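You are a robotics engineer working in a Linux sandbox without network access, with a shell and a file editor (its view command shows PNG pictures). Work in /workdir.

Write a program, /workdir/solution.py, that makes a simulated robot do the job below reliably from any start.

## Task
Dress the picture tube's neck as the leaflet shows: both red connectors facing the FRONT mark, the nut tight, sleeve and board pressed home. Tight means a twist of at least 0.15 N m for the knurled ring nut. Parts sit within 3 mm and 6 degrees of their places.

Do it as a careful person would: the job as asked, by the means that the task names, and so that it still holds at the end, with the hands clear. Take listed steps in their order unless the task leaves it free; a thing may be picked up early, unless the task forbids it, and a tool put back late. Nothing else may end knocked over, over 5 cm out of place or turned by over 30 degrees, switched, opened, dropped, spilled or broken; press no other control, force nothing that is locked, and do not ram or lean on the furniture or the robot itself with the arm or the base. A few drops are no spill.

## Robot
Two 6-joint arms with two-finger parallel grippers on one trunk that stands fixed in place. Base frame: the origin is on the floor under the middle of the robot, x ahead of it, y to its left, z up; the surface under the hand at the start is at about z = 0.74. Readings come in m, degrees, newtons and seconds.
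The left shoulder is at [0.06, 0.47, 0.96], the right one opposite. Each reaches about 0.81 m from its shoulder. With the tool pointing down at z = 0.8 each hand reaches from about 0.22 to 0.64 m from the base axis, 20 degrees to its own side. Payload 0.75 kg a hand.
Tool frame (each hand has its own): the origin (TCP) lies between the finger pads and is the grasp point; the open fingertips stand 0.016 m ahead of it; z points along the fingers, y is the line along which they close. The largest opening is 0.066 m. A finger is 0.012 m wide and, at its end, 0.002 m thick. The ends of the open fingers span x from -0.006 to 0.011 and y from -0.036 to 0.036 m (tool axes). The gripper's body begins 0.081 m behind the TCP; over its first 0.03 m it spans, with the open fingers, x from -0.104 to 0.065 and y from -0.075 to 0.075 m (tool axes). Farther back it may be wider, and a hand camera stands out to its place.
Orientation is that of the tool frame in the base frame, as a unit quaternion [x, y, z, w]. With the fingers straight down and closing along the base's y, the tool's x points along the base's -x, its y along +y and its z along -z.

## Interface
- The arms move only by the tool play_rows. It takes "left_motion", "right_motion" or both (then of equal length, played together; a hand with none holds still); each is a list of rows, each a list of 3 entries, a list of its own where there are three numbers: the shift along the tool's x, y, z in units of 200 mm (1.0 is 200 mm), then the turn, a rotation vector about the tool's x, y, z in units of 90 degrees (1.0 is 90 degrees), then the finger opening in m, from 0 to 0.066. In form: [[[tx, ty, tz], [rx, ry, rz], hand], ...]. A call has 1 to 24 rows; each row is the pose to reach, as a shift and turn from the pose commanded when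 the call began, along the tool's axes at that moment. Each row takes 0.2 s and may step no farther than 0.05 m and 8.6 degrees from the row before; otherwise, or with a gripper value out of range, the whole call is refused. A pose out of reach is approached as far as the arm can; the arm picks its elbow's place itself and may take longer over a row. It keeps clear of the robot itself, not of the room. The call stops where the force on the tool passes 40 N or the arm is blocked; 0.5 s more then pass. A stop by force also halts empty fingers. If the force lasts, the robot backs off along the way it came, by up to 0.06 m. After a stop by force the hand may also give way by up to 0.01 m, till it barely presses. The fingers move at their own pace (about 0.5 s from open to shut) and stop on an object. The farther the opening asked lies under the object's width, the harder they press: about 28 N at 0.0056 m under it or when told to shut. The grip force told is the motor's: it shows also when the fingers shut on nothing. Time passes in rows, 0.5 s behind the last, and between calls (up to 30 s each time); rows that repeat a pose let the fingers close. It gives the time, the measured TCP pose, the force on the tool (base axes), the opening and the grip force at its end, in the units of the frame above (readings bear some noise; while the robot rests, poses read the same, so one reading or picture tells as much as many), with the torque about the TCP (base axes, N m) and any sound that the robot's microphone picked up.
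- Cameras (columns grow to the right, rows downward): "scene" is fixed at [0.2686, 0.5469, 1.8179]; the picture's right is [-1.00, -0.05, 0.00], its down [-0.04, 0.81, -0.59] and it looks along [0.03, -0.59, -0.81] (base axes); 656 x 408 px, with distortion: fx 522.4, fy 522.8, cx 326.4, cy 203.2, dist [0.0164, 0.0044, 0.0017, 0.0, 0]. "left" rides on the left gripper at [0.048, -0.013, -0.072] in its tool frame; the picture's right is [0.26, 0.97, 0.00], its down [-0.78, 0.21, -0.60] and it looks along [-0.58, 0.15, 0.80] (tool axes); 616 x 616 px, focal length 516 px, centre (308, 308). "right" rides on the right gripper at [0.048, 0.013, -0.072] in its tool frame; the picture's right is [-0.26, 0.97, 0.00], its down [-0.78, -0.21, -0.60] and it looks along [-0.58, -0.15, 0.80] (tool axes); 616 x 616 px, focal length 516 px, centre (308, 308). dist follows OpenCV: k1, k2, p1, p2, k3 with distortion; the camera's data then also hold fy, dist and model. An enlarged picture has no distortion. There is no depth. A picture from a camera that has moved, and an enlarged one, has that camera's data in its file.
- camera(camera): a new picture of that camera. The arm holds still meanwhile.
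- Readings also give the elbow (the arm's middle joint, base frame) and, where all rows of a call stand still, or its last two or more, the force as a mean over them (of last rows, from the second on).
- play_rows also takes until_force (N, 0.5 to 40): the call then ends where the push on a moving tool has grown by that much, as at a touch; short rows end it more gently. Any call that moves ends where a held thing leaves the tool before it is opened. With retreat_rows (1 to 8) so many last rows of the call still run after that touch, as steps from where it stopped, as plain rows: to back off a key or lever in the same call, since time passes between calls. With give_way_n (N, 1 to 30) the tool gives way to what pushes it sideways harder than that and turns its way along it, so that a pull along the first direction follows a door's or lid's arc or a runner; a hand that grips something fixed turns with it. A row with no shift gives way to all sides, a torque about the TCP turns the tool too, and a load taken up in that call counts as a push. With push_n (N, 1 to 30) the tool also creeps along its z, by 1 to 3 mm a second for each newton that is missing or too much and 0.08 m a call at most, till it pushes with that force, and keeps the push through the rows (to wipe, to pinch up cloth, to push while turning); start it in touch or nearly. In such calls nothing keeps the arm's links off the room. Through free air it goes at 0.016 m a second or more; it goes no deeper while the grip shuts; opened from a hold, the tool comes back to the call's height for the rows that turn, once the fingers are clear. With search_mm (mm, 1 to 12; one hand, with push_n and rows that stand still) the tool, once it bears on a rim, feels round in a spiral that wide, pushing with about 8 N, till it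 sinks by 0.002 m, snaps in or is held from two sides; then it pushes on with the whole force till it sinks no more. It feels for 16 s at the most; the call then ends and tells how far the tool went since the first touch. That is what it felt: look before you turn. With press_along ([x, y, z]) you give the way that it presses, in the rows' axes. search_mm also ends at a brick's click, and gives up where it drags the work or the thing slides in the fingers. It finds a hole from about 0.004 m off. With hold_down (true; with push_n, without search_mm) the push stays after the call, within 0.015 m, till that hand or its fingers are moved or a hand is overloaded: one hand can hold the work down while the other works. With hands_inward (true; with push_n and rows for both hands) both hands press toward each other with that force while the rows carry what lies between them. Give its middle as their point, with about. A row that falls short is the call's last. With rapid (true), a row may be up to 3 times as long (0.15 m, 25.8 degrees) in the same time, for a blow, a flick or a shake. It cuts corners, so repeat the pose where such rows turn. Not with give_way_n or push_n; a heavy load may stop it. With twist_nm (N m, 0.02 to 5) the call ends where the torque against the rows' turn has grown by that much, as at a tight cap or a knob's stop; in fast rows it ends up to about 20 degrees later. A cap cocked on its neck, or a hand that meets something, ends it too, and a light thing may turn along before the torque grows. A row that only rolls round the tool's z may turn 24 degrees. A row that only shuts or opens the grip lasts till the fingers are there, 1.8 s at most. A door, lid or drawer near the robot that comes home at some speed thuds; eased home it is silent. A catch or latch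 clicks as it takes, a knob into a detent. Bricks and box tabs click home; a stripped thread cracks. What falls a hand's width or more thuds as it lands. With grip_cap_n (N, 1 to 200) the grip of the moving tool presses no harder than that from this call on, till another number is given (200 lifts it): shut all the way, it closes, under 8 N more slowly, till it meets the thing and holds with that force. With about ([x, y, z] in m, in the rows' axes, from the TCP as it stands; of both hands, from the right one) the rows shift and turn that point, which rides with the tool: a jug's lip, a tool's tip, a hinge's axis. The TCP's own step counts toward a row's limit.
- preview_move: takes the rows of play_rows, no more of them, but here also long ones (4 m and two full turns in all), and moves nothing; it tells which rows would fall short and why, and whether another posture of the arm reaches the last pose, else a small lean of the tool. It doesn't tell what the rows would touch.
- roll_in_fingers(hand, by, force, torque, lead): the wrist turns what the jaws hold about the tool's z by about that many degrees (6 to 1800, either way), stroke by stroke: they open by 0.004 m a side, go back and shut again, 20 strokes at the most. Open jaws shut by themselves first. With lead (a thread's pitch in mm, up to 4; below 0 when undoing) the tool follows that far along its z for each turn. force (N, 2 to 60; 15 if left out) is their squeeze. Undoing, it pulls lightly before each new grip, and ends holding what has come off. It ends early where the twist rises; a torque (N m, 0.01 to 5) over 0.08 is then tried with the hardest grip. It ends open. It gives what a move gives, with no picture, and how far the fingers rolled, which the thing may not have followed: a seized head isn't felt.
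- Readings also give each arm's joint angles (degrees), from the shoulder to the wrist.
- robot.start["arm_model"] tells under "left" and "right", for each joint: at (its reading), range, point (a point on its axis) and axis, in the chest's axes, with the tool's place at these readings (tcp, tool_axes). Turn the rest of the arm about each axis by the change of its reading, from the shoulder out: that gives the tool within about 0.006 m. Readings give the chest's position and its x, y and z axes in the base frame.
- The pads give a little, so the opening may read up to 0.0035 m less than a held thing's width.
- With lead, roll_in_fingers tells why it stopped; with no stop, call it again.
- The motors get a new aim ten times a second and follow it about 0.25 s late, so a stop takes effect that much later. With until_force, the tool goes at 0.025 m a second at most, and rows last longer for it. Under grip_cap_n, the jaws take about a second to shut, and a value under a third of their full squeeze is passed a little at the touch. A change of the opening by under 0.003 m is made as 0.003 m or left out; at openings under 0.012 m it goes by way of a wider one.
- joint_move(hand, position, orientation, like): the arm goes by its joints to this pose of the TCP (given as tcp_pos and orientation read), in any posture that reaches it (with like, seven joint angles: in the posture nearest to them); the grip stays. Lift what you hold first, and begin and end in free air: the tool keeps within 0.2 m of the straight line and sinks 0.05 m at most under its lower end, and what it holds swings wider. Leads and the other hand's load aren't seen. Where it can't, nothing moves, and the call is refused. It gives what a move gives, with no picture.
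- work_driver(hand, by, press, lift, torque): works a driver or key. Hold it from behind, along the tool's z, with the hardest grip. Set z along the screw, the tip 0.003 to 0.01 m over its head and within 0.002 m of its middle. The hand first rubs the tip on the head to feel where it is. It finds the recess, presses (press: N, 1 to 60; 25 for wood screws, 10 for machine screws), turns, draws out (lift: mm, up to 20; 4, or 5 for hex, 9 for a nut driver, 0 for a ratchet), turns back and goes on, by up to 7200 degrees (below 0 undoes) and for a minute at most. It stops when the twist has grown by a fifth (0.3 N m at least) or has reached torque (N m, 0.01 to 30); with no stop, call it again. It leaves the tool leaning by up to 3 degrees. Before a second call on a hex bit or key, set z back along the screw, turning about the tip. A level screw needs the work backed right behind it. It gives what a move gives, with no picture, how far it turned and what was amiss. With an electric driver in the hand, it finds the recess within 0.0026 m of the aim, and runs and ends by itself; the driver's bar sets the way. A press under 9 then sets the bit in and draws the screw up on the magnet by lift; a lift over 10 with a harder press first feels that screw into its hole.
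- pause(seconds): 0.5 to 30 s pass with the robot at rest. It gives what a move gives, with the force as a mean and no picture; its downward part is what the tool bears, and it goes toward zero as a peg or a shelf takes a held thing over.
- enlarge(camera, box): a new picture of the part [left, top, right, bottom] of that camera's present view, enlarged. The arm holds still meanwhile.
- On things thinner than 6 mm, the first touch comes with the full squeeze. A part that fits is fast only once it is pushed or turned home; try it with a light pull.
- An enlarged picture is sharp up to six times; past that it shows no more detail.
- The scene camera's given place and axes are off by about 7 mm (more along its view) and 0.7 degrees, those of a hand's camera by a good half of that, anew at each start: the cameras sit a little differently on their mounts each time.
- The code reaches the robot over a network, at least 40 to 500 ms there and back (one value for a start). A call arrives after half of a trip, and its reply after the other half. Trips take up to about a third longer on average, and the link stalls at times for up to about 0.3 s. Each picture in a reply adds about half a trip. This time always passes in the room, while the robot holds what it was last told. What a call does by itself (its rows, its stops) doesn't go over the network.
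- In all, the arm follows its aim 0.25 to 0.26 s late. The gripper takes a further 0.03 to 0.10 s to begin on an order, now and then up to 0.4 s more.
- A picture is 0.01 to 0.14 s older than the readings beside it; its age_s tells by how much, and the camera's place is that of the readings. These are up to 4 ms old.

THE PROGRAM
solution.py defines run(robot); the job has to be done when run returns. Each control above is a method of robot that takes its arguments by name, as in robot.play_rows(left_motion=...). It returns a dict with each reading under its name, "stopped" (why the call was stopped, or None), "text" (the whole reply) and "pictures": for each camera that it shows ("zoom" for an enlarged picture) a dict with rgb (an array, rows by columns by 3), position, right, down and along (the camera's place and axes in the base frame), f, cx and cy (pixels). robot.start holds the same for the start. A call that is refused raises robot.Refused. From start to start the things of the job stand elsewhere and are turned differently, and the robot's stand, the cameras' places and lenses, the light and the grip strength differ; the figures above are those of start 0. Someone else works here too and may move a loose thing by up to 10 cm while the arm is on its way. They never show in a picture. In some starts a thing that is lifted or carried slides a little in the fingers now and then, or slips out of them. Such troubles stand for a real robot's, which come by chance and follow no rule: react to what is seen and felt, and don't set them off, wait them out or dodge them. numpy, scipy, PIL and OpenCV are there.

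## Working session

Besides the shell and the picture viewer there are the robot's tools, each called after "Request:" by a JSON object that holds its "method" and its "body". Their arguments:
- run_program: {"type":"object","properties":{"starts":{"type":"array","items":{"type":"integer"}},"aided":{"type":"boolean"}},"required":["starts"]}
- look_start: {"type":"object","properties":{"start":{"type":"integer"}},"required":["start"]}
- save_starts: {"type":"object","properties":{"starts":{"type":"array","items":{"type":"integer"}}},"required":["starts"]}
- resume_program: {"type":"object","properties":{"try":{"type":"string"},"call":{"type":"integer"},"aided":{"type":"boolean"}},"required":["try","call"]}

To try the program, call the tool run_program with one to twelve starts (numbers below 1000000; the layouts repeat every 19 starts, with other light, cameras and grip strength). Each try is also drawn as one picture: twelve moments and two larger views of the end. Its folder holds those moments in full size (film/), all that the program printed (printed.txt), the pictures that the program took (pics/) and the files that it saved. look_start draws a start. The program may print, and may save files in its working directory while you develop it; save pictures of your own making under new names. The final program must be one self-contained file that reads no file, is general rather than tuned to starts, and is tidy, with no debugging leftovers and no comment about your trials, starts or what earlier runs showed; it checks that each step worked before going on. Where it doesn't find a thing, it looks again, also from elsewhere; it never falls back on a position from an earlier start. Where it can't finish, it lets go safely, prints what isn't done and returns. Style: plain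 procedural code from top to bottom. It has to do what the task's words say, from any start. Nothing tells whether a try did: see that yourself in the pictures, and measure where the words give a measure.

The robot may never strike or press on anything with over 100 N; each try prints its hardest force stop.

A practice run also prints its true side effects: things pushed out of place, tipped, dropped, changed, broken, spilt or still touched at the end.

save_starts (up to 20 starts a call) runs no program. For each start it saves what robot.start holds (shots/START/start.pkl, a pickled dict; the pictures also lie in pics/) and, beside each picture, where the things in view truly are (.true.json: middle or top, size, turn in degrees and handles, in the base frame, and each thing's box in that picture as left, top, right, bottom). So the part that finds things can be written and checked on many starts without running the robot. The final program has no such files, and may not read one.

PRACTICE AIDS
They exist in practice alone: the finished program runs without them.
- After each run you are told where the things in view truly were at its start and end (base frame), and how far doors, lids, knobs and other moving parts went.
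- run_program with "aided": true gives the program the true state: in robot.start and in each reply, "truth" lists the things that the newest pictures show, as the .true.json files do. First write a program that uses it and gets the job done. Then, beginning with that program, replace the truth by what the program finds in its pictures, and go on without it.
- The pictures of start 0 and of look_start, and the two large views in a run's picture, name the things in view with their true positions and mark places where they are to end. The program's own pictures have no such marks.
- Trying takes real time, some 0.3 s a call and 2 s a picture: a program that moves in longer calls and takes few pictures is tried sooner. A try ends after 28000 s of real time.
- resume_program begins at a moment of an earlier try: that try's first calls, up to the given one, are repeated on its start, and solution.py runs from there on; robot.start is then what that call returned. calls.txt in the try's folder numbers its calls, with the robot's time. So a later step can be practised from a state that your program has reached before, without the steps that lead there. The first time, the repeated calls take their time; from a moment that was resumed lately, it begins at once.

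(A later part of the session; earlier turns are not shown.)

```bash
cd /workdir && cat src/f_find.py && cat dev/z10.py
```

```text
# ---------------------------------------------------------------- taking stock

def find_leaflet(points):
    """The leaflet as an obstacle: the plane through the raised landmarks away from the tube."""
    raised = points[(points[:, 2] > WORLD["table"] + 0.05) & (points[:, 0] > 0.3) & (norm((points - WORLD["tube"][0])[:, :2]) > 0.13)]
    best, random = raised[:0], np.random.default_rng(0)
    for _ in range(300 if len(raised) > 20 else 0):
        a, b, c = raised[random.choice(len(raised), 3, replace=False)]
        normal = np.cross(b - a, c - a)
        best = max(best, raised[np.abs((raised - a) @ normal) < 0.004 * norm(normal)], key=len)
    if len(best) < 20:
        return []
    middle = best.mean(0)
    normal = np.linalg.svd(best - middle, full_matrices=False)[2][2]
    normal *= np.sign(normal[2])
    side = np.cross(UP, normal) / norm(normal[:2])
    slope, across = np.cross(normal, side), (best - middle) @ side
    middle = middle + side * (across.max() + across.min()) / 2 + slope * (WORLD["table"] + 0.133 - middle[2]) / slope[2]
    return [(middle, np.c_[side, slope, normal], max(0.43 - np.ptp(across) / 2, 0.22), 0.158, 0)]


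def look_at(arm, point, heading, lean, distance):
    """A pose that has the point that far ahead of the fingers, leant further where the reach needs it."""
    R = within_reach(dict(arm, hand=arm["hand"] + distance), point, pointing(heading, lean), REACH - 0.012)
    return point - distance * R[:, 2], R


def find_cradle(pictures, table):
    """The tube's pose (top of the cap, x toward FRONT), from the red label on the cradle that covers the mat."""
    xs, ys, steps = np.arange(0.15, 0.7, 0.003), np.arange(-0.5, 0.5, 0.003), np.arange(-54, 55) * 0.003
    grid = np.stack(np.broadcast_arrays(xs[:, None], ys, table + 0.008), -1)
    red, mat = (sum(likeness(colours_at(picture, grid)[0], colour) for picture in pictures) for colour in ("red", "mat"))
    best = (0.6, None)
    for angle in np.radians(np.arange(0, 360, 3)):
        x, y, _ = np.moveaxis(np.stack(np.broadcast_arrays(steps[:, None], steps, 0), -1) @ rz(angle), -1, 0)
        label, outside = (np.abs(x - 0.079) < 0.008) & (np.abs(y) < 0.035), np.maximum(np.abs(x) - 0.09, np.abs(y) - 0.108)
        body, margin = outside < 0, (outside > 0) & (outside < 0.015)
        score = cv2.filter2D(ramp(red, 0.5, 2), -1, label / label.sum())
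        score += cv2.filter2D(ramp(mat, 2, 5), -1, margin / margin.sum() - 2 * body / body.sum())
        i, j = np.unravel_index(score.argmax(), score.shape)
        if score[i, j] > best[0]:
            best = score[i, j], (np.array([xs[i], ys[j], table + TUBE_HEIGHT]), rz(angle))
    if best[1] is None:
        raise RuntimeError("the cradle's FRONT mark is not in view")
    say("cradle score", best[0])
    return fit(LABEL, pictures, best[1])[0]


def find_cap(pictures, tube):
    """The middle of the cap's top, from the red top of its key in close pictures."""
    offset, rays = tube[1] @ [0.0085, 0, -0.001], []
    key = tube[0] + offset
    for picture in pictures:
        pixel = norm(key - picture["eye"]) / picture["f"]
        stats, middles = cv2.connectedComponentsWithStats((likeness(picture["rgb"].astype(np.float32), "red") > 0.5).astype(np.uint8))[2:]
        for area, middle in zip(stats[:, 4] * pixel ** 2, middles + 0.5):
            if 1.5e-6 < area < 6e-6 and norm(middle - project(picture, key)) * pixel < 0.010:
                ray = picture["axes"] @ np.r_[middle - picture["centre"], picture["f"]]
                rays.append((np.eye(3) - np.outer(ray, ray) / (ray @ ray), picture["eye"]))
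    if len(rays) < 3:
        raise RuntimeError("the key on the tube's cap is not in view")
    for scale in (0.01, 0.002, 0.0005, 0.0003):
        weights = [1 / (scale ** 2 + norm(across @ (key - eye)) ** 2) for across, eye in rays]
        key = np.linalg.solve(sum(w * across for w, (across, _) in zip(weights, rays)),
                              sum(w * across @ eye for w, (across, eye) in zip(weights, rays)))
    say("cap rays", [round(norm(across @ (key - eye)) * 1000, 2) for across, eye in rays])
    return key - offset


def view_cap(arm, cap):
    """Plain and enlarged pictures of the cap from several sides."""
    bearing, plain, close = np.arctan2(*(cap - arm["shoulder"])[1::-1]), [], []
    for swing, lean, distance in ((-60, 0, 0.07), (-35, 25, 0.06), (0, 30, 0.10), (40, 20, 0.07), (65, -5, 0.09), (0, 0, 0.05), (-30, -12, 0.10)):
        p, R = look_at(arm, cap, bearing + np.radians(swing) * arm["side"], np.radians(lean), distance)
        move(arm, (np.r_[p[:2], max(p[2], cap[2] + 0.08)], R), (p, R), rest=3)
        plain.append(photograph(arm))
        close.append(close_up(arm, cap, 0.022))
    move(arm, overhead(arm, *where(arm)))
    park(arm)
    return plain, close


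def likely_places(name, pictures, levels):
    """Where the pictures best show the part standing at each of these heights, with the votes; the best first."""
    planes = [upright(np.array([0.45, 0, WORLD["table"] + z])) for z in levels]
    return sorted((search(PARTS[name], pictures, plane, (0.28, 0.68), 0.002) for plane in planes), key=lambda found: -found[1])


def enter(name, pose):
    WORLD["loose"][name] = pose if askew(pose) else upright(pose[0], yaw_of(pose[1]))
    if on_peg(name, pose):
        WORLD["pegs"][name] = pose[0]


def find_parts(pictures, names):
    """Enter the places of those parts that the pictures show standing on the mat or on a peg."""
    WORLD["pictures"] = pictures
    for name in names:
        pose, votes = likely_places(name, pictures, {0, PARTS[name]["rests"]})[0]
        say("found", name, pose[0].round(3), "votes %.1f" % votes)
        if votes > 1.6:
            enter(name, spun(PARTS[name], pictures, pose))


def close_views(point, radius):
    """Enlarged pictures of a place from well different sides, taken at travelling height."""
    arm, poses, pictures = min(ARMS.values(), key=lambda arm: norm(arm["shoulder"] - point)), [], []
    for heading, lean in itertools.product(HEADINGS, np.radians([-30, -15, 0, 15])):
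        R = pointing(heading, lean)
        p, gaze = point - R @ arm["eye"], R @ arm["gaze"][:, 2]
        p = p + gaze * (WORLD["table"] + TRAVEL - p[2]) / gaze[2]
        if strain(arm, p, R) < 15 and p[0] > 0.15 and -0.15 < arm["side"] * (p - arm["shoulder"])[1] < 0.5:
            poses.append((p, R, gaze))
    arm["grip"], gazes = WIDE_OPEN, [UP]
    for _ in range(4 if poses else 0):
        p, R, gaze = max(poses, key=lambda pose: min(norm(pose[2] - other) for other in gazes) - 0.5 * pose[2][2])
        move(arm, (p, R), rest=3)
        pictures.append(close_up(arm, point, radius))
        gazes.append(gaze)
    park(arm)
    return pictures


def leaning_pose(model, views, place):
    """The pose that best fits the views of a part that may lean or be raised, and how well it does."""
    fits = []
    for R in [np.eye(3)] + [turn(0.35 * rz(a)[:, 0]) for a in np.arange(8) * np.pi / 4]:
        found = [search(model, views, (place + z * UP, R), 0.02, 0.001) for z in np.arange(-0.012, 0.025, 0.004)]
        fits.append(fit(model, views, spun(model, views, max(found, key=lambda f: f[1])[0]), 0.01, 0.3))
    best = max(fits, key=lambda f: f[1])
    return max(best, fit(model, views, spun(model, views, best[0]), 0.01, 0.3), key=lambda f: f[1])


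def find_stray(name, pictures):
    """Look closely at the likeliest places of a part that was moved or has fallen, and enter it where it is seen."""
    model, tried = PARTS[name], [WORLD["tube"][0]]
    for (place, _), votes in likely_places(name, pictures, (0, 0.009, 0.018, 0.04, 0.06)):
        if votes < 0.1 or min(norm((place - other)[:2]) for other in tried) < 0.03:
            continue
        tried.append(place)
        views = close_views(place + model["face"] * UP, model["radius"] + 0.025)
        (p, R), agree = leaning_pose(model, views, place) if views else (upright(place), 0)
        show(model, views[0], (p, R), name)
        say("stray", name, place.round(3), "votes %.1f" % votes, p.round(4), "tilt %.0f agree %.2f" % (np.degrees(tilt_of(R)), agree))
        if agree > 0.24:
            return enter(name, (p, R))


def take_stock():
    """Survey the table with both hands, calibrate them, and find the tube, the leaflet and the parts."""
    pictures = survey(SURVEY)
    balance(pictures)
    heights = calibrate(pictures)[:, 2]
    WORLD["table"] = np.percentile(heights[np.abs(heights - 0.74) < 0.03], 12)
    cap, axes = find_cradle(pictures, WORLD["table"])
    arms, views = sorted(ARMS.values(), key=lambda arm: norm(arm["shoulder"] - cap)), []
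    for arm in arms:
        if arm is arms[0] or norm((arm["shoulder"] - cap)[:2]) < 0.66:
            plain, close = view_cap(arm, cap)
            pictures += plain
            views.append(close)
            arm["knows_neck"] = True
    points = calibrate(pictures)
    for picture in sum(views, []):
        picture["eye"], picture["axes"], _ = camera_pose(picture["arm"], picture["joints"])
    axes = rz(yaw_of(fit(LABEL, pictures, (find_cap(views[0], (cap, axes)), axes))[0][1]))
    caps = [find_cap(close, (cap, axes)) for close in views]
    arms[-1]["error"][12:] += caps[0] - caps[-1]
    say("cap", caps[0], round(np.degrees(yaw_of(axes)), 1), "other", ((caps[0] - caps[-1]) * 1000).round(1))
    WORLD.update(tube=(caps[0], axes), table=caps[0][2] - TUBE_HEIGHT)
    WORLD["leaflet"] = find_leaflet(points)
    find_parts(pictures, PARTS)
import sys; sys.path.insert(0,'/workdir/dev')
from L import *
S=load('dev/neck.pkl'); out={}; ims=[]; t0=time.time()
for s in S[int(sys.argv[1])::2]:
    p=dict(s['pic']); t=p['truth']; n=s['name']; model=PARTS[n]
    if s['run'] in('038_start42','038_start44','038_start49') and n=='orange ring' and s['i']!=36: continue
    p['rgb']=cv2.imdecode(p['rgb'],1); WORLD['tube']=s['tube']; QUIET.add('on neck'); show=lambda *a:0
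    there=t and t['centre'][2]>0.85
    try: q=on_neck(n,[p])
    except LookupError:
        if there: print('MISSED',s['run'],s['i'],n,t)
        continue
    if not there: print('FALSE',s['run'],s['i'],n,t); continue
    ye=D(wrap(2*(yaw_of(q[1])-Rd(t['yaw']-90)))/2) if 'front' in model else 0
    ze=(q[0][2]+model['height']/2-t['centre'][2]-s['tube'][0][2]+0.9467)*1000; te=D(tilt_of(q[1]))-min(t['tilt'],180-t['tilt'])
    out.setdefault(n,[]).append((ye,ze,te))
    if abs(ye)>2 or abs(ze-1)>2 or abs(te)>3: print(s['run'],s['i'],n,t['yaw'],t['tilt'],'yaw err %.1f z err %.1f tilt err %.1f'%(ye,ze,te))
for n,v in out.items():
    v=np.array(v); print(n,len(v),'mean',v.mean(0).round(2),'sd',v.std(0).round(2))
print(time.time()-t0)
```

```bash
cd /workdir && cat src/g_do.py src/h_job.py
```

```text
# ---------------------------------------------------------------- fine moves, taking a part and setting it down
# A LookupError says that something is not where it was thought to be; the step then starts over with a new look.

def glide(arm, goal, step=0.005):
    """Go from where the tool truly is to the goal, taking up each joint's slack as it turns round.
    The elbow is never aimed straight: once past that, it would not bend again."""
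    here, aim, slack, poses = where(arm), inverse(arm, *arm["aim"]), arm["slack"], []
    path = [here] + [(p, within_reach(arm, p, R, REACH + 0.006)) for p, R in line(arm, here, goal, step)]
    joints = [inverse(arm, p - arm["error"][12:], R) for p, R in path]
    for change in wrap(np.diff(joints, axis=0)):
        taken = np.clip(slack + 6 * change, -play_of(arm), play_of(arm))
        aim, slack = aim + change + taken - slack, taken
        aim[2] = max(aim[2], 0.18)
        poses.append(forward(arm, aim)[:2])
    return play(arm, poses + poses[-1:])["stopped"]


def shift(arm, vector, step=0.005):
    p, R = where(arm)
    return glide(arm, (p + vector, R), step)


def settle(arm, goal, within, tries):
    """Glide again and again until the tool stands at the goal."""
    for _ in range(tries):
        if glide(arm, goal) or norm(arm["force"]) > 20:
            raise LookupError(f"the {arm['name']} hand has met something")
        p, R = where(arm)
        miss = goal[0] - p
        say("   settle", (miss * 1000).round(1), np.degrees(turn_of(goal[1] @ R.T)).round(1), arm["force"])
        if norm(miss[:2]) < within and abs(miss[2]) < 1.5 * within and norm(turn_of(goal[1] @ R.T)) < 0.015:
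            break


def heave(arm, extra, height=0.035):
    """Lift straight up. The shoulder gets a head start, or the other joints would drag the load first."""
    joints = inverse(arm, *arm["aim"])
    joints[1] -= arm["slack"][1] + (1 + extra) * play_of(arm)[1]
    play(arm, [forward(arm, joints)[:2]])
    shift(arm, height * UP, 0.012)


def lower(arm, depth, push, firm=None):
    """Go down by the depth at most, or till the tool pushes that many newtons harder; then ease off.
    With firm, it goes on up to that push as long as no snap has been heard. Returns whether it met something."""
    floor, base, met = where(arm)[0][2] - depth, None, False
    for _ in range(int(depth / 0.003 + (firm or push) / 2) + 4):
        left = where(arm)[0][2] - floor
        if met or left < 0.0007:
            break
        if base is None or arm["force"][2] < base + 2:
            lead, slack = where(arm)[0] - as_true(arm, *arm["aim"])[0], arm["slack"]
        stopped = shift(arm, -np.clip(left, 0.002, 0.003) * UP)
        state(arm, "lower")
        base = min(arm["force"][2], 3) if base is None else base
        met = bool(stopped) or arm["force"][2] > base + (firm if firm and not WORLD["snapped"] else push)
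    reached, (p, R) = where(arm)[0], as_true(arm, *arm["aim"])
    if base is not None and reached[2] - p[2] > lead[2] + 0.002:
        play(arm, [as_read(arm, reached - lead, R)] * 2)
        arm["slack"] = slack
    return met


def set_grip(arm, opening):
    arm["grip"] = float(np.clip(opening, 0, WIDE_OPEN))
    play(arm, [arm["aim"]] * 3)


def gripping(arm, name):
    return arm["opening"] > arm["grip"] + 0.003 and abs(arm["opening"] - PARTS[name]["width"]) < 0.008


def inspect(arm, name, pose, span):
    """Find a loose part near the pose."""
    model = PARTS[name]
    picture = close_up(arm, pose[0] + model["face"] * UP, model["radius"] + span + 0.006)
    p, R = search(model, [picture], pose, span, 0.0007)[0]
    nearby = [(p + rz(a)[:, 0] * r, R) for r in (0.006, 0.012) for a in np.arange(6) * np.pi / 3]
    found, agree = best_fit(model, [picture], [(p, R), pose] + nearby, 0.002, 0.03 if askew(pose) else 0.001)
    show(model, picture, found, name)
    say("  inspect", name, ((found[0] - pose[0]) * 1000).round(1), np.degrees(turn_of(found[1] @ pose[1].T))[2].round(1), "agree %.2f" % agree)
    if agree < 0.33:
        raise LookupError(f"the {name} is not where it was")
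    return found


def inspect_held(arm, name, standing=False):
    """Measure anew the part's pose in the tool frame."""
    model, held = PARTS[name], arm["load"]
    if not gripping(arm, name):
        raise LookupError(f"the {name} is not in the fingers")
    picture = close_up(arm, placed(where(arm), held)[0] + model["face"] * UP, model["radius"] + 0.012)
    found, sure = pose_in_fingers(model, picture, placed(picture["tool"], held), standing)
    if sure > 0.25:
        arm["load"] = relative(picture["tool"], found)
    show(model, picture, found, name)
    say("  held", name, (arm["load"][0] * 1000).round(1), "moved", ((arm["load"][0] - held[0]) * 1000).round(1), np.degrees(turn_of(arm["load"][1] @ held[1].T)).round(1), "sure %.2f open %.1f" % (sure, arm["opening"] * 1000))


def tool_for(arm, p, R):
    """The tool's pose that puts the held part at this pose."""
    R = R @ arm["load"][1].T
    return p - R @ arm["load"][0], R


def facing(arm, heading):
    """The held part's axes when it is upright and the hand has this heading."""
    return rz(heading - yaw_of(arm["load"][1].T @ ry(np.pi)))


def close_on(arm, name, pose, grip):
    """Go down to the grip and shut. For a ring that lies on the table the fingertips feel their way down."""
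    if "ring" in name and floor_under(name, pose) < WORLD["table"] + 0.012:
        settle(arm, (grip[0] + 0.005 * UP, grip[1]), 0.001, 4)
        lower(arm, where(arm)[0][2] - grip[0][2] + 0.003, 3)
    else:
        settle(arm, grip, 0.001, 4)
    arm["load"] = relative(where(arm), pose)
    set_grip(arm, PARTS[name]["width"] - 0.012)
    inspect_held(arm, name, standing=not askew(pose))


def pick(name, leg):
    """Take the part and lift it. Returns False if a closer look shows that this grip will not do."""
    arm, model = leg["arm"], PARTS[name]

    def grip():
        return grip_pose(name, WORLD["loose"][name], leg["turn"], leg["lean"])

    arm["grip"] = WIDE_OPEN
    move(arm, overhead(arm, *where(arm)), *way_in(arm, *grip())[:2], rest=3)
    WORLD["loose"][name] = inspect(arm, name, WORLD["loose"][name], 0.018)
    if np.isinf(grip_cost(arm, name, WORLD["loose"][name], leg["turn"], leg["lean"], obstacles(name))):
        move(arm, overhead(arm, *where(arm)))
        return False
    arm["grip"] = model["width"] + model["room"]
    settle(arm, way_in(arm, *grip())[2], 0.0015, 3)
    pose = WORLD["loose"][name] = inspect(arm, name, WORLD["loose"][name], 0.004)
    WORLD["put_back"] = (leg["spot"], pointing(leg["heading"], leg["lean"])) if askew(pose) else (pose[0], grip()[1])
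    close_on(arm, name, pose, grip())
    way = way_out(arm, *where(arm))
    heave(arm, 1.6 if name == "yoke" else 0.7)
    del WORLD["loose"][name]
    inspect_held(arm, name)
    move(arm, *way)
    return True


def let_go(arm, name):
    set_grip(arm, max(arm["opening"], PARTS[name]["width"]) + 0.012)
    arm["load"] = None
    heave(arm, 0.3, 0.03)


def set_down(arm, name, spot, R):
    """Put the held part on the spot, with R as the tool's axes. If it leans in the fingers, it rights itself when let go."""
    def over(height):
        pose = placed((np.zeros(3), R), arm["load"])
        return spot + height * UP - np.r_[pose[0][:2], floor_under(name, pose)], R

    move(arm, *way_out(arm, *over(0))[::-1])
    inspect_held(arm, name)
    settle(arm, over(0.008), 0.002, 3)
    lower(arm, 0.016, 4)
    p, axes = placed(where(arm), arm["load"])
    WORLD["loose"][name] = upright(np.r_[p[:2], spot[2]], yaw_of(axes))
    let_go(arm, name)
    move(arm, *way_out(arm, *where(arm)))


def fetch(name):
    """Take the part, by way of the mat if need be, in a grip that can put it on the neck. Returns that leg."""
    for _ in range(6):
        leg = plan(name)
        say("leg", name, leg["arm"]["name"], "lean %.0f turn %.0f cost %.0f" % (np.degrees(leg["lean"]), np.degrees(leg["turn"]), leg["cost"]), leg["spot"])
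        for arm in ARMS.values():
            if arm is not leg["arm"]:
                park(arm)
        if pick(name, leg):
            if leg["spot"] is None:
                return leg
            set_down(leg["arm"], name, leg["spot"], pointing(leg["heading"], leg["lean"]))
    raise LookupError(f"no good grip on the {name} came about")


# ---------------------------------------------------------------- work at the neck

PRESSED = ("sleeve", "board")
TIGHT = 0.42


def height_of(arm):
    """The held part's height against the top of the cap."""
    return placed(where(arm), arm["load"])[0][2] - WORLD["tube"][0][2]


def off_front(R):
    return wrap(yaw_of(R) - yaw_of(WORLD["tube"][1]))


def swivel(arm, angle, sink=0.0):
    """Turn the tool about the neck's axis."""
    (p, R), cap = where(arm), WORLD["tube"][0]
    glide(arm, (cap + rz(angle) @ (p - cap) - sink * UP, rz(angle) @ R))


def feed(arm, name, axes, aside):
    """Bring the held part down the neck's axis, steering at each step, till it is past the edge that it must go over."""
    axis, forces, (edge, past) = WORLD["tube"][0] + aside, [], PARTS[name]["entry"]
    for _ in range(40):
        (p, R), height = placed(where(arm), arm["load"]), height_of(arm)
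        if height > edge + 0.001 or not forces:
            forces.append(arm["force"][2])
        if height < past or arm["force"][2] > max(np.median(forces[-3:]), 0) + 5 or not gripping(arm, name):
            break
        step = np.clip((height - edge - 0.004) / 2, 0.002, 0.008)
        glide(arm, tool_for(arm, np.r_[(p + 0.7 * (axis - p))[:2], p[2] - step], turn(0.7 * turn_of(axes @ R.T)) @ R))
        say("   feed", ((placed(where(arm), arm["load"])[0] - WORLD["tube"][0]) * 1000).round(1), arm["force"].round(0))
    return height < past


def thread_on(leg, name):
    """Take the held part over the cap and down the neck. Where an edge holds it up or tips it, lift it and aim a little aside."""
    arm, model, cap, aside = leg["arm"], PARTS[name], WORLD["tube"][0], np.zeros(3)
    axes = WORLD["tube"][1] if "front" in model else facing(arm, leg["heading"])
    goal = tool_for(arm, cap + 0.02 * UP, axes)
    move(arm, overhead(arm, *goal), goal)
    for attempt in range(8):
        inspect_held(arm, name)
        if max(stretch(arm, *tool_for(arm, cap + z * UP, axes)) for z in (0.012, model["seat"])) > REACH + 0.005:
            raise LookupError(f"the {name} has moved in the fingers so that the neck is out of reach")
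        settle(arm, tool_for(arm, cap + aside + 0.012 * UP, axes), 0.0015, 3)
        through = feed(arm, name, axes, aside)
        inspect_held(arm, name)
        pose = placed(where(arm), arm["load"])
        if through and height_of(arm) < model["entry"][1] + 0.002 and not askew(pose):
            return
        say("HELD UP", name, round(height_of(arm) * 1000, 1), "tilt %.0f" % np.degrees(tilt_of(pose[1])))
        low_side = pose[1][:, 2] * (1, 1, 0)
        if norm(low_side) > 0.06:
            aside = aside - 0.0007 * low_side / norm(low_side)
        elif attempt:
            aside = 0.0009 * rz(2.4 * attempt)[:, 0]
        shift(arm, (0.025 - height_of(arm)) * UP)
    raise LookupError(f"the {name} does not go over the neck")


def on_neck(name, pictures):
    """The part's pose on the neck, at its seat or caught higher up."""
    model, (cap, axes) = PARTS[name], WORLD["tube"]
    guesses = [(cap + z * UP, axes) for z in np.arange(model["seat"], 0.003, 0.005)]
    guesses += [(cap + (model["entry"][0] - 0.005) * UP, turn(0.3 * rz(a)[:, 0]) @ axes) for a in np.arange(8) * np.pi / 4]
    pose, agree = best_fit(model, pictures, guesses, 0.003, 0.03)
    show(model, pictures[0], pose, name)
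    say("  on neck", name, ((pose[0] - cap - model["seat"] * UP) * 1000).round(1), np.degrees(turn_of(pose[1] @ axes.T)).round(1), "agree %.2f" % agree)
    if agree < 0.25 or norm((pose[0] - cap)[:2]) > 0.007:
        raise LookupError(f"the {name} is not to be seen on the neck")
    return pose


def look_at_neck(arm, name, height):
    """The pose of the part that the hand has just let go at this height against the cap."""
    model = PARTS[name]
    return on_neck(name, [close_up(arm, WORLD["tube"][0] + (height + model["face"]) * UP, model["radius"] + 0.014)])


def bring_home(arm, name):
    """Set the held part straight once more just over its seat, lower it or press it home, and let go. Returns its pose."""
    seat = PARTS[name]["seat"]
    if height_of(arm) > seat + 0.012:
        shift(arm, (seat + 0.008 - height_of(arm)) * UP)
        inspect_held(arm, name)
    error = off_front(placed(where(arm), arm["load"])[1])
    if "front" in PARTS[name] and name not in PRESSED and abs(error) > np.radians(1):
        swivel(arm, -error)
    if name in PRESSED:
        lower(arm, height_of(arm) - seat + 0.008, 22, firm=33)
    elif "ring" in name:
        lower(arm, height_of(arm) - seat - 0.002, 4)
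    else:
        lower(arm, height_of(arm) - seat + 0.006, 6 if name == "yoke" else 3)
    height = height_of(arm)
    say("bottom", name, round((height - seat) * 1000, 1), "snapped", WORLD["snapped"])
    let_go(arm, name)
    return look_at_neck(arm, name, height)


def approach_neck(name):
    """Bring an empty hand over the neck, in a posture that can take the part there."""
    leg = best_leg(name, (mounting_costs(name) + turn_costs(name))[:, None], [None])
    above = grip_pose(name, upright(WORLD["tube"][0] + 0.014 * UP), leg["heading"], leg["lean"])
    leg["arm"]["grip"] = WIDE_OPEN
    move(leg["arm"], overhead(leg["arm"], *above), above, rest=3)
    return leg


def over_seat(name, pose):
    return pose[0][2] - WORLD["tube"][0][2] - PARTS[name]["seat"]


def sits_right(name, pose):
    if name in PRESSED:
        return WORLD["snapped"] and over_seat(name, pose) < 0.006
    if name == "nut":
        return over_seat(name, pose) < 0.007 and pose[1][2, 2] > np.cos(np.radians(4))
    return over_seat(name, pose) < 0.0025 and abs(off_front(pose[1])) < np.radians(3.5)


def make_sure(leg, name, pose):
    """Take the part on the neck again for as long as it does not sit right."""
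    arm, model = leg["arm"], PARTS[name]
    for _ in range(5):
        if sits_right(name, pose):
            return
        if askew(pose):
            raise LookupError(f"the {name} hangs askew")
        say("AGAIN", name)
        hand_turn = leg["turn"] if "front" in model else leg["heading"] - yaw_of(pose[1])
        p, R = grip_pose(name, (pose[0] + 0.0008 * UP, pose[1]), hand_turn, leg["lean"])
        arm["grip"] = model["width"] + model["room"]
        settle(arm, (p + 0.015 * UP, R), 0.0015, 3)
        close_on(arm, name, pose, (p, R))
        if height_of(arm) > model["entry"][1]:
            heave(arm, 0.7, 0.025 - height_of(arm))
            thread_on(leg, name)
        elif "front" in model and name not in PRESSED:
            heave(arm, 0.3, 0.006)
            inspect_held(arm, name)
        pose = bring_home(arm, name)
    raise RuntimeError(f"the {name} does not come to sit right")


def stroke_for(arm):
    """The lean, first heading and angle of the stroke that suits this arm best for turning the nut."""
    costs, best = neck_costs(arm, "nut"), (-np.inf,)
    for (i, heading), (j, lean), steps in itertools.product(enumerate(HEADINGS), enumerate(LEANS), range(4, 17)):
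        worth = 2 * steps - costs[i - np.arange(steps + 1), j].max()
        if worth > best[0]:
            best = worth, lean, heading, steps * HEADINGS[1]
    if len(best) == 1:
        raise RuntimeError("the hand has no room to turn the nut")
    return best[1:]


def tighten(arm):
    """Screw the nut down stroke by stroke, going back well above the rings' tabs, till the twist is well over what is asked."""
    (lean, heading, angle), seat = stroke_for(arm), PARTS["nut"]["seat"]
    p, R = grip_pose("nut", upright(WORLD["tube"][0] + (seat + 0.0025) * UP), heading, lean)
    say("stroke", np.degrees([lean, heading, angle]))
    twist, arm["grip"] = 0, 0.054
    for _ in range(int(np.radians(2400) / angle)):
        move(arm, (p + 0.022 * UP, R))
        settle(arm, (p + 0.012 * UP, R), 0.0015, 3)
        lower(arm, where(arm)[0][2] - p[2], 12)
        set_grip(arm, 0.031)
        if not gripping(arm, "nut"):
            raise LookupError("the nut is not between the fingers")
        turned = 0
        out = []  # dev
        while turned < angle and twist < TIGHT:
            step = np.radians(15 if twist < 0.12 else 4)
            swivel(arm, -step, 0.0001)
            turned, twist = turned + step, arm["torque"][2]
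            out.append(twist)  # dev
        state(arm, "stroke %s" % np.round(out, 2))
        let_go(arm, "nut")
        if twist >= TIGHT:
            break
    if twist < TIGHT or over_seat("nut", look_at_neck(arm, "nut", seat)) > 0.0025:
        raise RuntimeError("the nut does not come down tight")


def withdraw(name):
    """Put back what is held, and bring both hands up and away."""
    for arm in ARMS.values():
        holds = arm["load"] is not None and gripping(arm, name)
        if where(arm)[0][2] < WORLD["table"] + TRAVEL - 0.02 or arm["load"]:
            if not holds:
                set_grip(arm, max(arm["opening"], PARTS[name]["width"] + 0.008))
            heave(arm, 0.3, 0.03)
            move(arm, *way_out(arm, *where(arm)))
        if holds:
            set_down(arm, name, *WORLD["put_back"])
        arm["load"] = None
        park(arm)


def find_again(name, poses):
    """Look for the part on the table, else on the neck. Returns its pose there; one that hangs askew counts as loose."""
    model = PARTS[name]
    withdraw(name)
    WORLD["loose"].pop(name, None)
    find_parts(survey(poses), [part for part in PARTS if part not in WORLD["done"] + [name]])
    find_stray(name, WORLD["pictures"])
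    if name in WORLD["loose"]:
        return WORLD["loose"][name]
    pose = on_neck(name, close_views(WORLD["tube"][0] + (model["seat"] / 2 + model["face"]) * UP, model["radius"] + 0.03))
    if askew(pose):
        enter(name, pose)
    return pose


def dress(name):
    """Mount one part. After a surprise, look for it again and go on from where it is."""
    WORLD["snapped"] = False
    for attempt in range(8):
        try:
            if attempt or name not in WORLD["loose"]:
                pose = find_again(name, SURVEY if attempt % 2 else OTHER_SURVEY)
            if name in WORLD["loose"]:
                leg = fetch(name)
                thread_on(leg, name)
                pose = bring_home(leg["arm"], name)
            else:
                leg = approach_neck(name)
            make_sure(leg, name, pose)
            if name == "nut":
                tighten(leg["arm"])
            move(leg["arm"], *way_out(leg["arm"], *where(leg["arm"])))
            return
        except LookupError as surprise:
            print(f"Looking again: {surprise}.")
            trouble(name, surprise)  # dev
    raise RuntimeError(f"the {name} could not be mounted")


def run(robot):
    begin(robot)
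    name = next(iter(PARTS))
    try:
        take_stock()
        mounted("stock")  # dev
        for name in PARTS:
            dress(name)
            WORLD["done"].append(name)
            mounted(name)  # dev
        print("The neck is dressed.")
    except (RuntimeError, LookupError, robot.Refused) as reason:
        print(f"Stopped, because {reason}. Not done: {', '.join(part for part in PARTS if part not in WORLD['done'])}.")
    try:
        if "table" in WORLD:
            withdraw(name)
    except (LookupError, robot.Refused) as reason:
        print(f"The hands could not be parked: {reason}.")
```

```bash
cd /workdir && cat src/e_plan.py src/b_move.py
```

```text
# ---------------------------------------------------------------- choosing grips that are in reach and clear of things

TRAVEL = 0.295
HEADINGS = np.radians(np.arange(0, 360, 10))
LEANS = np.radians([0, 7, 14, 21, 28, 35, 42, -10, -20, -30])
LOW_LIMITS, HIGH_LIMITS = np.radians([-120, -60, 0, -100, 15, -160]), np.radians([120, 77, 135, 100, 120, 160])


def gripper_points(opening):
    """Points on the fingers, their rail, the camera, the bracket opposite and the wrist, in the tool frame."""
    points = [(0.003 + 0.003 * s + x * (0.005 + 0.019 * s), side * (opening / 2 + y * (0.003 + 0.016 * s)), 0.016 - 0.058 * s)
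              for s in (0, 0.2, 0.5, 1) for x in (-1, 1) for y in (0, 1) for side in (-1, 1)]
    points += [(x, y, z) for x in (-0.024, 0.024) for y in np.linspace(-0.075, 0.075, 7) for z in (-0.065, -0.1)]
    points += [(x, y, -0.068) for x in (0.045, 0.068) for y in (-0.025, 0.025)]
    points += [(x, y, -0.094) for x in (-0.112, -0.085, -0.055) for y in (-0.027, 0, 0.027)]
    points += [(0.04 * np.cos(a), 0.04 * np.sin(a), z) for z in (-0.135, -0.19) for a in np.arange(6) * np.pi / 3]
    return np.array(points)


def askew(pose):
    return tilt_of(pose[1]) > 0.12


def on_peg(name, pose):
    return PARTS[name]["rests"] > 0 and abs(pose[0][2] - WORLD["table"] - PARTS[name]["rests"]) < 0.005 and not askew(pose)


def floor_under(name, pose):
    return pose[0][2] - PARTS[name]["width"] / 2 * np.sin(tilt_of(pose[1]))


def obstacles(but, neck=True):
    """Each obstacle is what lies under a rounded rectangle: its middle, axes, half sizes and corner radius."""
    (cap, axes), table, pegs = WORLD["tube"], WORLD["table"], list(WORLD["pegs"].values())
    foot = np.r_[cap[:2], table]
    things = [(np.array([-0.3, 0, 0.835]), np.eye(3), 0.485, 1.0, 0), (foot + 0.010 * UP, axes, 0.090, 0.108, 0),
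              (foot + 0.042 * UP, axes, 0.042, 0.107, 0), (foot + 0.065 * UP, axes, 0.040, 0.060, 0.028),
              (foot + 0.088 * UP, axes, 0.015, 0.030, 0.035)] + WORLD["leaflet"]
    if neck:
        things += [(cap, axes, 0, 0, 0.014)]
        things += [(cap + (PARTS[name]["seat"] + PARTS[name]["height"]) * UP, axes, 0, 0, PARTS[name]["radius"]) for name in WORLD["done"]]
    for name, (p, R) in WORLD["loose"].items():
        top, model = p + PARTS[name]["height"] * UP, PARTS[name]
        if name != but:
            things += [(top, R, 0, 0, 0.022), (top + 0.024 * R[:, 0], R, 0.003, 0.012, 0.003)] if model["rests"] else [(top, R, 0, 0, model["radius"])]
    for peg in pegs:
        row = rz(np.arctan2(*(pegs[0] - pegs[-1])[1::-1]))
        things += [(peg + 0.003 * UP, row, 0, 0, 0.012), (peg - 0.003 * UP, row, 0, 0, 0.015), (peg - 0.013 * UP, row, 0.03, 0.034, 0)]
    return [np.array(column) for column in zip(*things)]


def clearance(points, things):
    middle, axes, half_x, half_y, radius = things
    local = (points - middle[:, None]) @ axes
    beside = np.hypot(np.maximum(np.abs(local[..., 0]) - half_x[:, None], 0), np.maximum(np.abs(local[..., 1]) - half_y[:, None], 0))
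    return np.hypot(np.maximum(beside - radius[:, None], 0), np.maximum(local[..., 2], 0)).min()


def stretch(arm, p, R):
    return norm(p - arm["hand"] * R[:, 2] - arm["shoulder"] - arm["error"][12:])


def strain(arm, p, R):
    """The cost of a posture: it grows near full stretch and near a straight wrist, and is infinite out of reach."""
    if stretch(arm, p, R) > REACH or norm((p - arm["hand"] * R[:, 2] - arm["shoulder"])[:2]) < 0.12:
        return np.inf
    q = inverse(arm, p, R)
    if (q < LOW_LIMITS).any() or (q > HIGH_LIMITS).any():
        return np.inf
    return 8 * ramp(stretch(arm, p, R), 0.57, REACH) + 20 * ramp(q[4], 0.6, 0.26) + 20 * ramp(abs(q[3]), 1.0, 1.75)


def overhead(arm, p, R):
    """The pose at travelling height over p, drawn in toward the shoulder as far as its reach needs."""
    top = np.r_[p[:2], max(p[2], WORLD["table"] + TRAVEL)]
    inward = np.r_[(arm["shoulder"] - top + arm["hand"] * R[:, 2])[:2], 0]
    while stretch(arm, top, R) > REACH - 0.004 and norm(top - p) < 0.5:
        top = top + inward / norm(inward) * 0.004
    return top, R


def grip_pose(name, pose, hand_turn, lean):
    """The tool's pose that pinches a part, turned against it and leant. The fingertips are 10 mm wide, and leant ones
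    take the part near their low corner; a ring on its peg is taken deeper."""
    R, tips = pointing(yaw_of(pose[1]) + hand_turn, lean), PARTS[name]["tips"]
    along = 0.0035 * np.tanh(lean / 0.25)
    height = floor_under(name, pose) + tips - 0.0027 * on_peg(name, pose) + (0.005 - abs(along)) * abs(np.sin(lean))
    return np.r_[(pose[0] + tips * pose[1][:, 2])[:2], height] - R @ (0.003 + along, 0, 0.016), R


def way_in(arm, p, R):
    """From travelling height to a grip: overhead, the pose to look from, and just above the part."""
    look = p - 0.06 * R[:, 2]
    return [overhead(arm, look, R), (look, R), (p + 0.022 * UP, R)]


def way_out(arm, p, R):
    """From a grip straight up as far as the arm reaches, then to travelling height."""
    rise = 0.035
    while rise < 0.15 and stretch(arm, p + (rise + 0.02) * UP, R) < REACH - 0.004:
        rise += 0.02
    return [(p + rise * UP, R), overhead(arm, p + rise * UP, R)]


def swept(points, poses):
    """Where points that ride with the tool (given in the base's axes) pass on a path without turns."""
    places = np.concatenate([np.linspace(a[0], b[0], 2 + int(norm(a[0] - b[0]) / 0.03)) for a, b in zip(poses, poses[1:])])
    return (places[:, None] + points).reshape(-1, 3)


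def path_cost(arm, name, poses, things):
    """How awkward a path is; infinite where it is out of reach or the arm touches something."""
    cost = max(strain(arm, *pose) for pose in poses)
    if np.isinf(cost):
        return cost
    hand = gripper_points(PARTS[name]["width"] + PARTS[name]["room"]) @ poses[0][1].T
    pivots = forward(arm, inverse(arm, *min(poses, key=lambda pose: pose[0][2])))[3]
    forearm = np.linspace(pivots[2], pivots[3], 10) + arm["error"][12:]
    gap = min(clearance(swept(hand, poses), things), clearance(forearm, things) - 0.045)
    return cost + np.interp(gap, (0, 0.003, 0.02), (200, 20, 0)) if gap > 0 else np.inf


def grip_cost(arm, name, pose, hand_turn, lean, things):
    """The cost of gripping a part at this pose and lifting it away. What it rests on is no obstacle, but a floor."""
    model, grip, floor = PARTS[name], grip_pose(name, pose, hand_turn, lean), floor_under(name, pose)
    if np.isinf(strain(arm, *grip)):
        return np.inf
    things, out = [column[things[0][:, 2] > floor + 0.004] for column in things], way_out(arm, *grip)
    rim = pose[0] + model["radius"] * np.c_[np.cos(HEADINGS), np.sin(HEADINGS), 0 * HEADINGS][::3]
    under = floor - (gripper_points(model["width"] + model["room"]) @ grip[1][2]).min() - grip[0][2]
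    if under > 0.0025 or clearance(swept(rim - grip[0], out), things) < 0.006:
        return np.inf
    return path_cost(arm, name, way_in(arm, *grip) + [grip] + out, things) + np.degrees(abs(lean)) * 0.2


def table_costs(arm, name, pose, things):
    return np.array([[grip_cost(arm, name, pose, hand_turn, lean, things) for lean in LEANS] for hand_turn in HEADINGS])


def neck_costs(arm, name):
    """The cost of bringing a part down over the neck, by heading and lean."""
    costs, things = np.full((len(HEADINGS), len(LEANS)), np.inf), obstacles(name, neck=False)
    for (i, heading), (j, lean) in itertools.product(enumerate(HEADINGS), enumerate(LEANS)):
        if arm["knows_neck"] and 0 <= lean < 0.7:
            path = [grip_pose(name, upright(WORLD["tube"][0] + z * UP), heading, lean) for z in (0.014, PARTS[name]["seat"])]
            costs[i, j] = path_cost(arm, name, path, things) + np.degrees(lean) * 0.5
    return costs


def free_spots(name):
    """Bare places on the mat, well apart, where a part can be set down for a new grip, each with a cost near the mat's edge."""
    things, spots = obstacles(name), []
    grid = np.stack(np.broadcast_arrays(np.arange(0.1, 0.7, 0.01)[:, None], np.arange(-0.6, 0.6, 0.01), WORLD["table"]), -1)
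    mat = (sum(likeness(colours_at(picture, grid)[0], "mat") for picture in WORLD["pictures"]) > 1).astype(np.uint8)
    bare = grid[(cv2.distanceTransform(mat, cv2.DIST_L2, 5) > 4.4) & (grid[..., 0] < 0.53) & (np.abs(grid[..., 1]) < 0.41)]
    border = cv2.convexHull(grid[mat > 0][:, :2].astype(np.float32))
    for spot in sorted(bare, key=lambda spot: max(norm((spot - arm["shoulder"])[:2]) for arm in ARMS.values())):
        apart = 0.04 + 0.004 * len(spots)
        if all(norm(spot - other) > apart for other in spots) and clearance(spot[None], things) > PARTS[name]["radius"] + 0.022:
            spots.append(spot)
    return spots, np.array([30 * ramp(cv2.pointPolygonTest(border, spot[:2], True), 0.12, 0.05) for spot in spots])


def by_turn(costs):
    """Costs by heading and lean, laid out by the part's yaw, the hand's turn against the part, and lean."""
    steps = np.arange(len(HEADINGS))
    return np.asarray(costs)[..., (steps[:, None] + steps) % len(steps), :]


def turn_costs(name):
    return np.array(PARTS[name]["turns"], float)[np.round(np.abs(wrap(HEADINGS)) / HEADINGS[1]).astype(int), None]


def mounting_costs(name):
    """The cost of mounting by hand, the part's yaw, the hand's turn against the part, and lean."""
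    costs = by_turn([neck_costs(arm, name) for arm in ARMS.values()]) + np.where(turn_costs(name) > 10, np.inf, 0)
    if "front" in PARTS[name]:
        costs[:, np.abs(wrap(HEADINGS - yaw_of(WORLD["tube"][1]))) > HEADINGS[1] / 2] = np.inf
    return costs


def best_leg(name, costs, spots):
    """The arm, its turn against the part and its lean, where the part goes (None for the neck) and the hand's heading there."""
    if np.isinf(costs.min()):
        raise RuntimeError(f"there is no free way to take the {name} to the neck")
    hand, spot, yaw, hand_turn, lean = np.unravel_index(costs.argmin(), costs.shape)
    return dict(arm=ARMS[HANDS[hand]], turn=HEADINGS[hand_turn], lean=LEANS[lean], spot=spots[spot],
                heading=HEADINGS[yaw] + HEADINGS[hand_turn], cost=costs.min())


def plan(name):
    """The next leg of the part's cheapest way onto the neck, with up to three stops on the mat for a new grip.
    A part that leans is first laid flat on the mat."""
    things, grips, pose = obstacles(name), turn_costs(name), WORLD["loose"][name]
    here = np.array([table_costs(arm, name, pose, things) + grips for arm in ARMS.values()])
    ends = at_neck = mounting_costs(name)[:, None]
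    spots, risks = [], []
    if askew(pose) or (here + at_neck.min((1, 2))).min() > (70 if PARTS[name]["rests"] else 45):
        spots, risks = free_spots(name)
    if spots:
        there = by_turn([[table_costs(arm, name, upright(spot), things) for spot in spots] for arm in ARMS.values()])
        for _ in range(3):
            onward = (there + grips + ends.min((1, 2))[:, None, None]).min((0, 3, 4)) + risks[:, None] + 30
            ends = np.concatenate([at_neck, there + onward[..., None, None]], 1)
    costs = here[:, None, None] + ends
    costs[:, 0] += np.inf if askew(pose) else 0
    return best_leg(name, costs, [None] + spots)


# ---------------------------------------------------------------- moving and taking pictures

def note(reply):
    for hand, arm in ARMS.items():
        if hand + "_tcp_pos" in reply:
            arm["read"] = np.array(reply[hand + "_tcp_pos"]), Rotation.from_quat(reply[hand + "_orientation"]).as_matrix()
            arm["opening"] = reply[hand + "_opening"]
            arm["force"], arm["torque"] = np.array(reply[hand + "_ft_force"]), np.array(reply[hand + "_torque"])
    WORLD["snapped"] |= "snap" in str(reply.get("heard"))
    say("HEARD", reply.get("heard"), reply.get("stopped"), reply.get("time")) if reply.get("heard") or reply.get("stopped") else None
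    return reply


def where(arm):
    return as_true(arm, arm["read"][0] + arm["drift"], arm["read"][1])


def play_of(arm):
    """How far each joint's aim must lead before friction lets it follow. The shoulder's grows with its load."""
    p, R = arm["read"]
    return np.radians([0.08, 0.24 + norm((p - arm["hand"] * R[:, 2] - arm["shoulder"])[:2]), 0.17, 0.1, 0.15, 0.05])


def play(arm, poses, **options):
    """Command the tool through poses (as read), in rows short enough to be accepted."""
    path, (p, R) = [], arm["aim"]
    for goal_p, goal_R in poses:
        w = turn_of(goal_R @ R.T)
        n = int(max(1, np.ceil(norm(w) / 0.145), np.ceil(norm(goal_p - p) / 0.048)))
        path += [(p + (goal_p - p) * k / n, turn(w * k / n) @ R) for k in range(1, n + 1)]
        p, R = goal_p, goal_R
    for first in range(0, len(path), 24):
        (p0, R0), part = arm["aim"], path[first:first + 24]
        rows = [[(R0.T @ (p - p0) / 0.2).tolist(), (turn_of(R0.T @ R) / (np.pi / 2)).tolist(), float(arm["grip"])]
                for p, R in part]
        reply = note(WORLD["robot"].play_rows(**{arm["name"] + "_motion": rows}, **options))
        joints = [inverse(arm, *pose) for pose in [arm["aim"]] + part]
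        for change in wrap(np.diff(joints, axis=0)):
            arm["slack"] = np.clip(arm["slack"] + change, -play_of(arm), play_of(arm))
        arm["aim"] = arm["read"] if reply["stopped"] else part[-1]
        if reply["stopped"]:
            break
    return reply


def line(arm, a, b, step):
    """Poses along the straight line from a to b, turning the way that keeps the wrist off its stop."""
    qa, qb = (inverse(arm, p, within_reach(arm, p, R)) for p, R in (a, b))
    yaw = (qb[0] - qa[0]) - (qb[5] - qa[5])
    w = turn_of(rz(-yaw) @ b[1] @ a[1].T)
    n = int(max(1, np.ceil(norm(b[0] - a[0]) / step), np.ceil((abs(yaw) + norm(w)) / 0.12)))
    return [(a[0] + (b[0] - a[0]) * k / n, rz(yaw * k / n) @ turn(w * k / n) @ a[1]) for k in range(1, n + 1)]


def move(arm, *goals, step=0.035, rest=1):
    """Go through the true poses in straight lines."""
    poses, last = [], as_true(arm, *arm["aim"])
    for goal in goals:
        poses += [as_read(arm, p, within_reach(arm, p, R)) for p, R in line(arm, last, goal, step)]
        last = goal
    stopped = play(arm, poses + poses[-1:] * rest)["stopped"]
    if stopped:
        raise LookupError(f"the {arm['name']} arm was stopped: {stopped}")


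def tinted(rgb, gains):
    return np.clip(rgb * gains + 0.5, 0, 255).astype(np.uint8)


def balance(pictures):
    """Scale each camera's colours so that the mat, which fills most of its pictures, looks as in white light."""
    for arm in ARMS.values():
        own = [picture for picture in pictures if picture["arm"] is arm]
        pixels = np.concatenate([picture["rgb"][::4, ::4].reshape(-1, 3) for picture in own])
        arm["gains"] = MAT / np.median(pixels[(pixels[:, 0] < 0.92 * pixels[:, 1]) & (pixels[:, 1] > 30)], 0)
        for picture in own:
            picture["rgb"] = tinted(picture["rgb"], arm["gains"])


def picture_of(arm, reply):
    picture = next(iter(reply["pictures"].values()))
    R = nearest_turn(np.stack([picture["right"], picture["down"], picture["along"]], 1)) @ arm["gaze"].T
    joints = inverse(arm, np.array(picture["position"]) - R @ arm["eye"], R)
    eye, axes, _ = camera_pose(arm, joints)
    arm["drift"] = forward(arm, joints)[0] - arm["read"][0]
    TRUTH[0] = reply.get("truth")  # dev
    return dict(arm=arm, joints=joints, eye=eye, axes=axes, rgb=tinted(picture["rgb"], arm["gains"]), f=picture["f"],
                centre=np.array([picture["cx"], picture["cy"]]), tool=as_true(arm, *forward(arm, joints)[:2]))


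def photograph(arm):
    return picture_of(arm, WORLD["robot"].camera(camera=arm["name"]))


def close_up(arm, point, radius):
    """An enlarged picture of what lies within the radius of the point."""
    eye, axes, _ = camera_pose(arm, inverse(arm, *arm["read"]))
    seen, middle = (point - eye) @ axes, arm["size"] // 2
    half = int(np.clip(radius / max(seen[2], 0.02) * arm["focal"], middle / 6 + 1, middle))
    u, v = (int(c) for c in np.clip(seen[:2] / max(seen[2], 0.02) * arm["focal"] + middle, half, 2 * middle - half))
    return picture_of(arm, WORLD["robot"].enlarge(camera=arm["name"], box=[u - half, v - half, u + half, v + half]))


def project(picture, points):
    seen = (points - picture["eye"]) @ picture["axes"]
    return seen[..., :2] / np.maximum(seen[..., 2:], 1e-3) * picture["f"] + picture["centre"]


def survey_pose(arm, x, inward, z, heading, lean):
    p = np.array([x, arm["shoulder"][1] + arm["side"] * inward, z])
    return p, pointing(np.radians(heading) * arm["side"], np.radians(lean))


def park(arm):
    pose = survey_pose(arm, 0.28, -0.02, 1.10, 0, 0)
    if norm(as_true(arm, *arm["aim"])[0] - pose[0]) > 0.01:
        move(arm, pose)


SURVEY = np.array([(0.28, 0.00, 1.13, 15, -15), (0.28, 0.01, 1.15, 75, -15), (0.32, -0.08, 1.16, 85, -20), (0.45, 0.04, 1.16, 110, -20),
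                   (0.40, 0.01, 1.15, 65, -10), (0.31, 0.18, 1.13, 80, -20), (0.27, 0.22, 1.06, 35, 20), (0.23, 0.19, 1.14, 10, -15),
                   (0.22, 0.35, 1.15, 10, -5), (0.27, 0.38, 1.06, -20, 15), (0.35, 0.21, 1.16, -55, -25)])
OTHER_SURVEY = SURVEY + (0.04, 0, -0.01, -30, 5)


def survey(poses):
    """Pictures of the table from both hands."""
    pictures = []
    for arm in ARMS.values():
        park(arm)
    for arm in ARMS.values():
        for pose in poses:
            move(arm, survey_pose(arm, *pose), rest=2)
            pictures.append(photograph(arm))
        park(arm)
    return pictures


def begin(robot):
    WORLD.clear()
    WORLD.update(robot=robot, snapped=False, done=[], loose={}, pegs={})
    for hand in HANDS:
        ARMS[hand] = make_arm(robot.start, hand)
    note(robot.start)
    for arm in ARMS.values():
        arm["aim"] = arm["read"]
```

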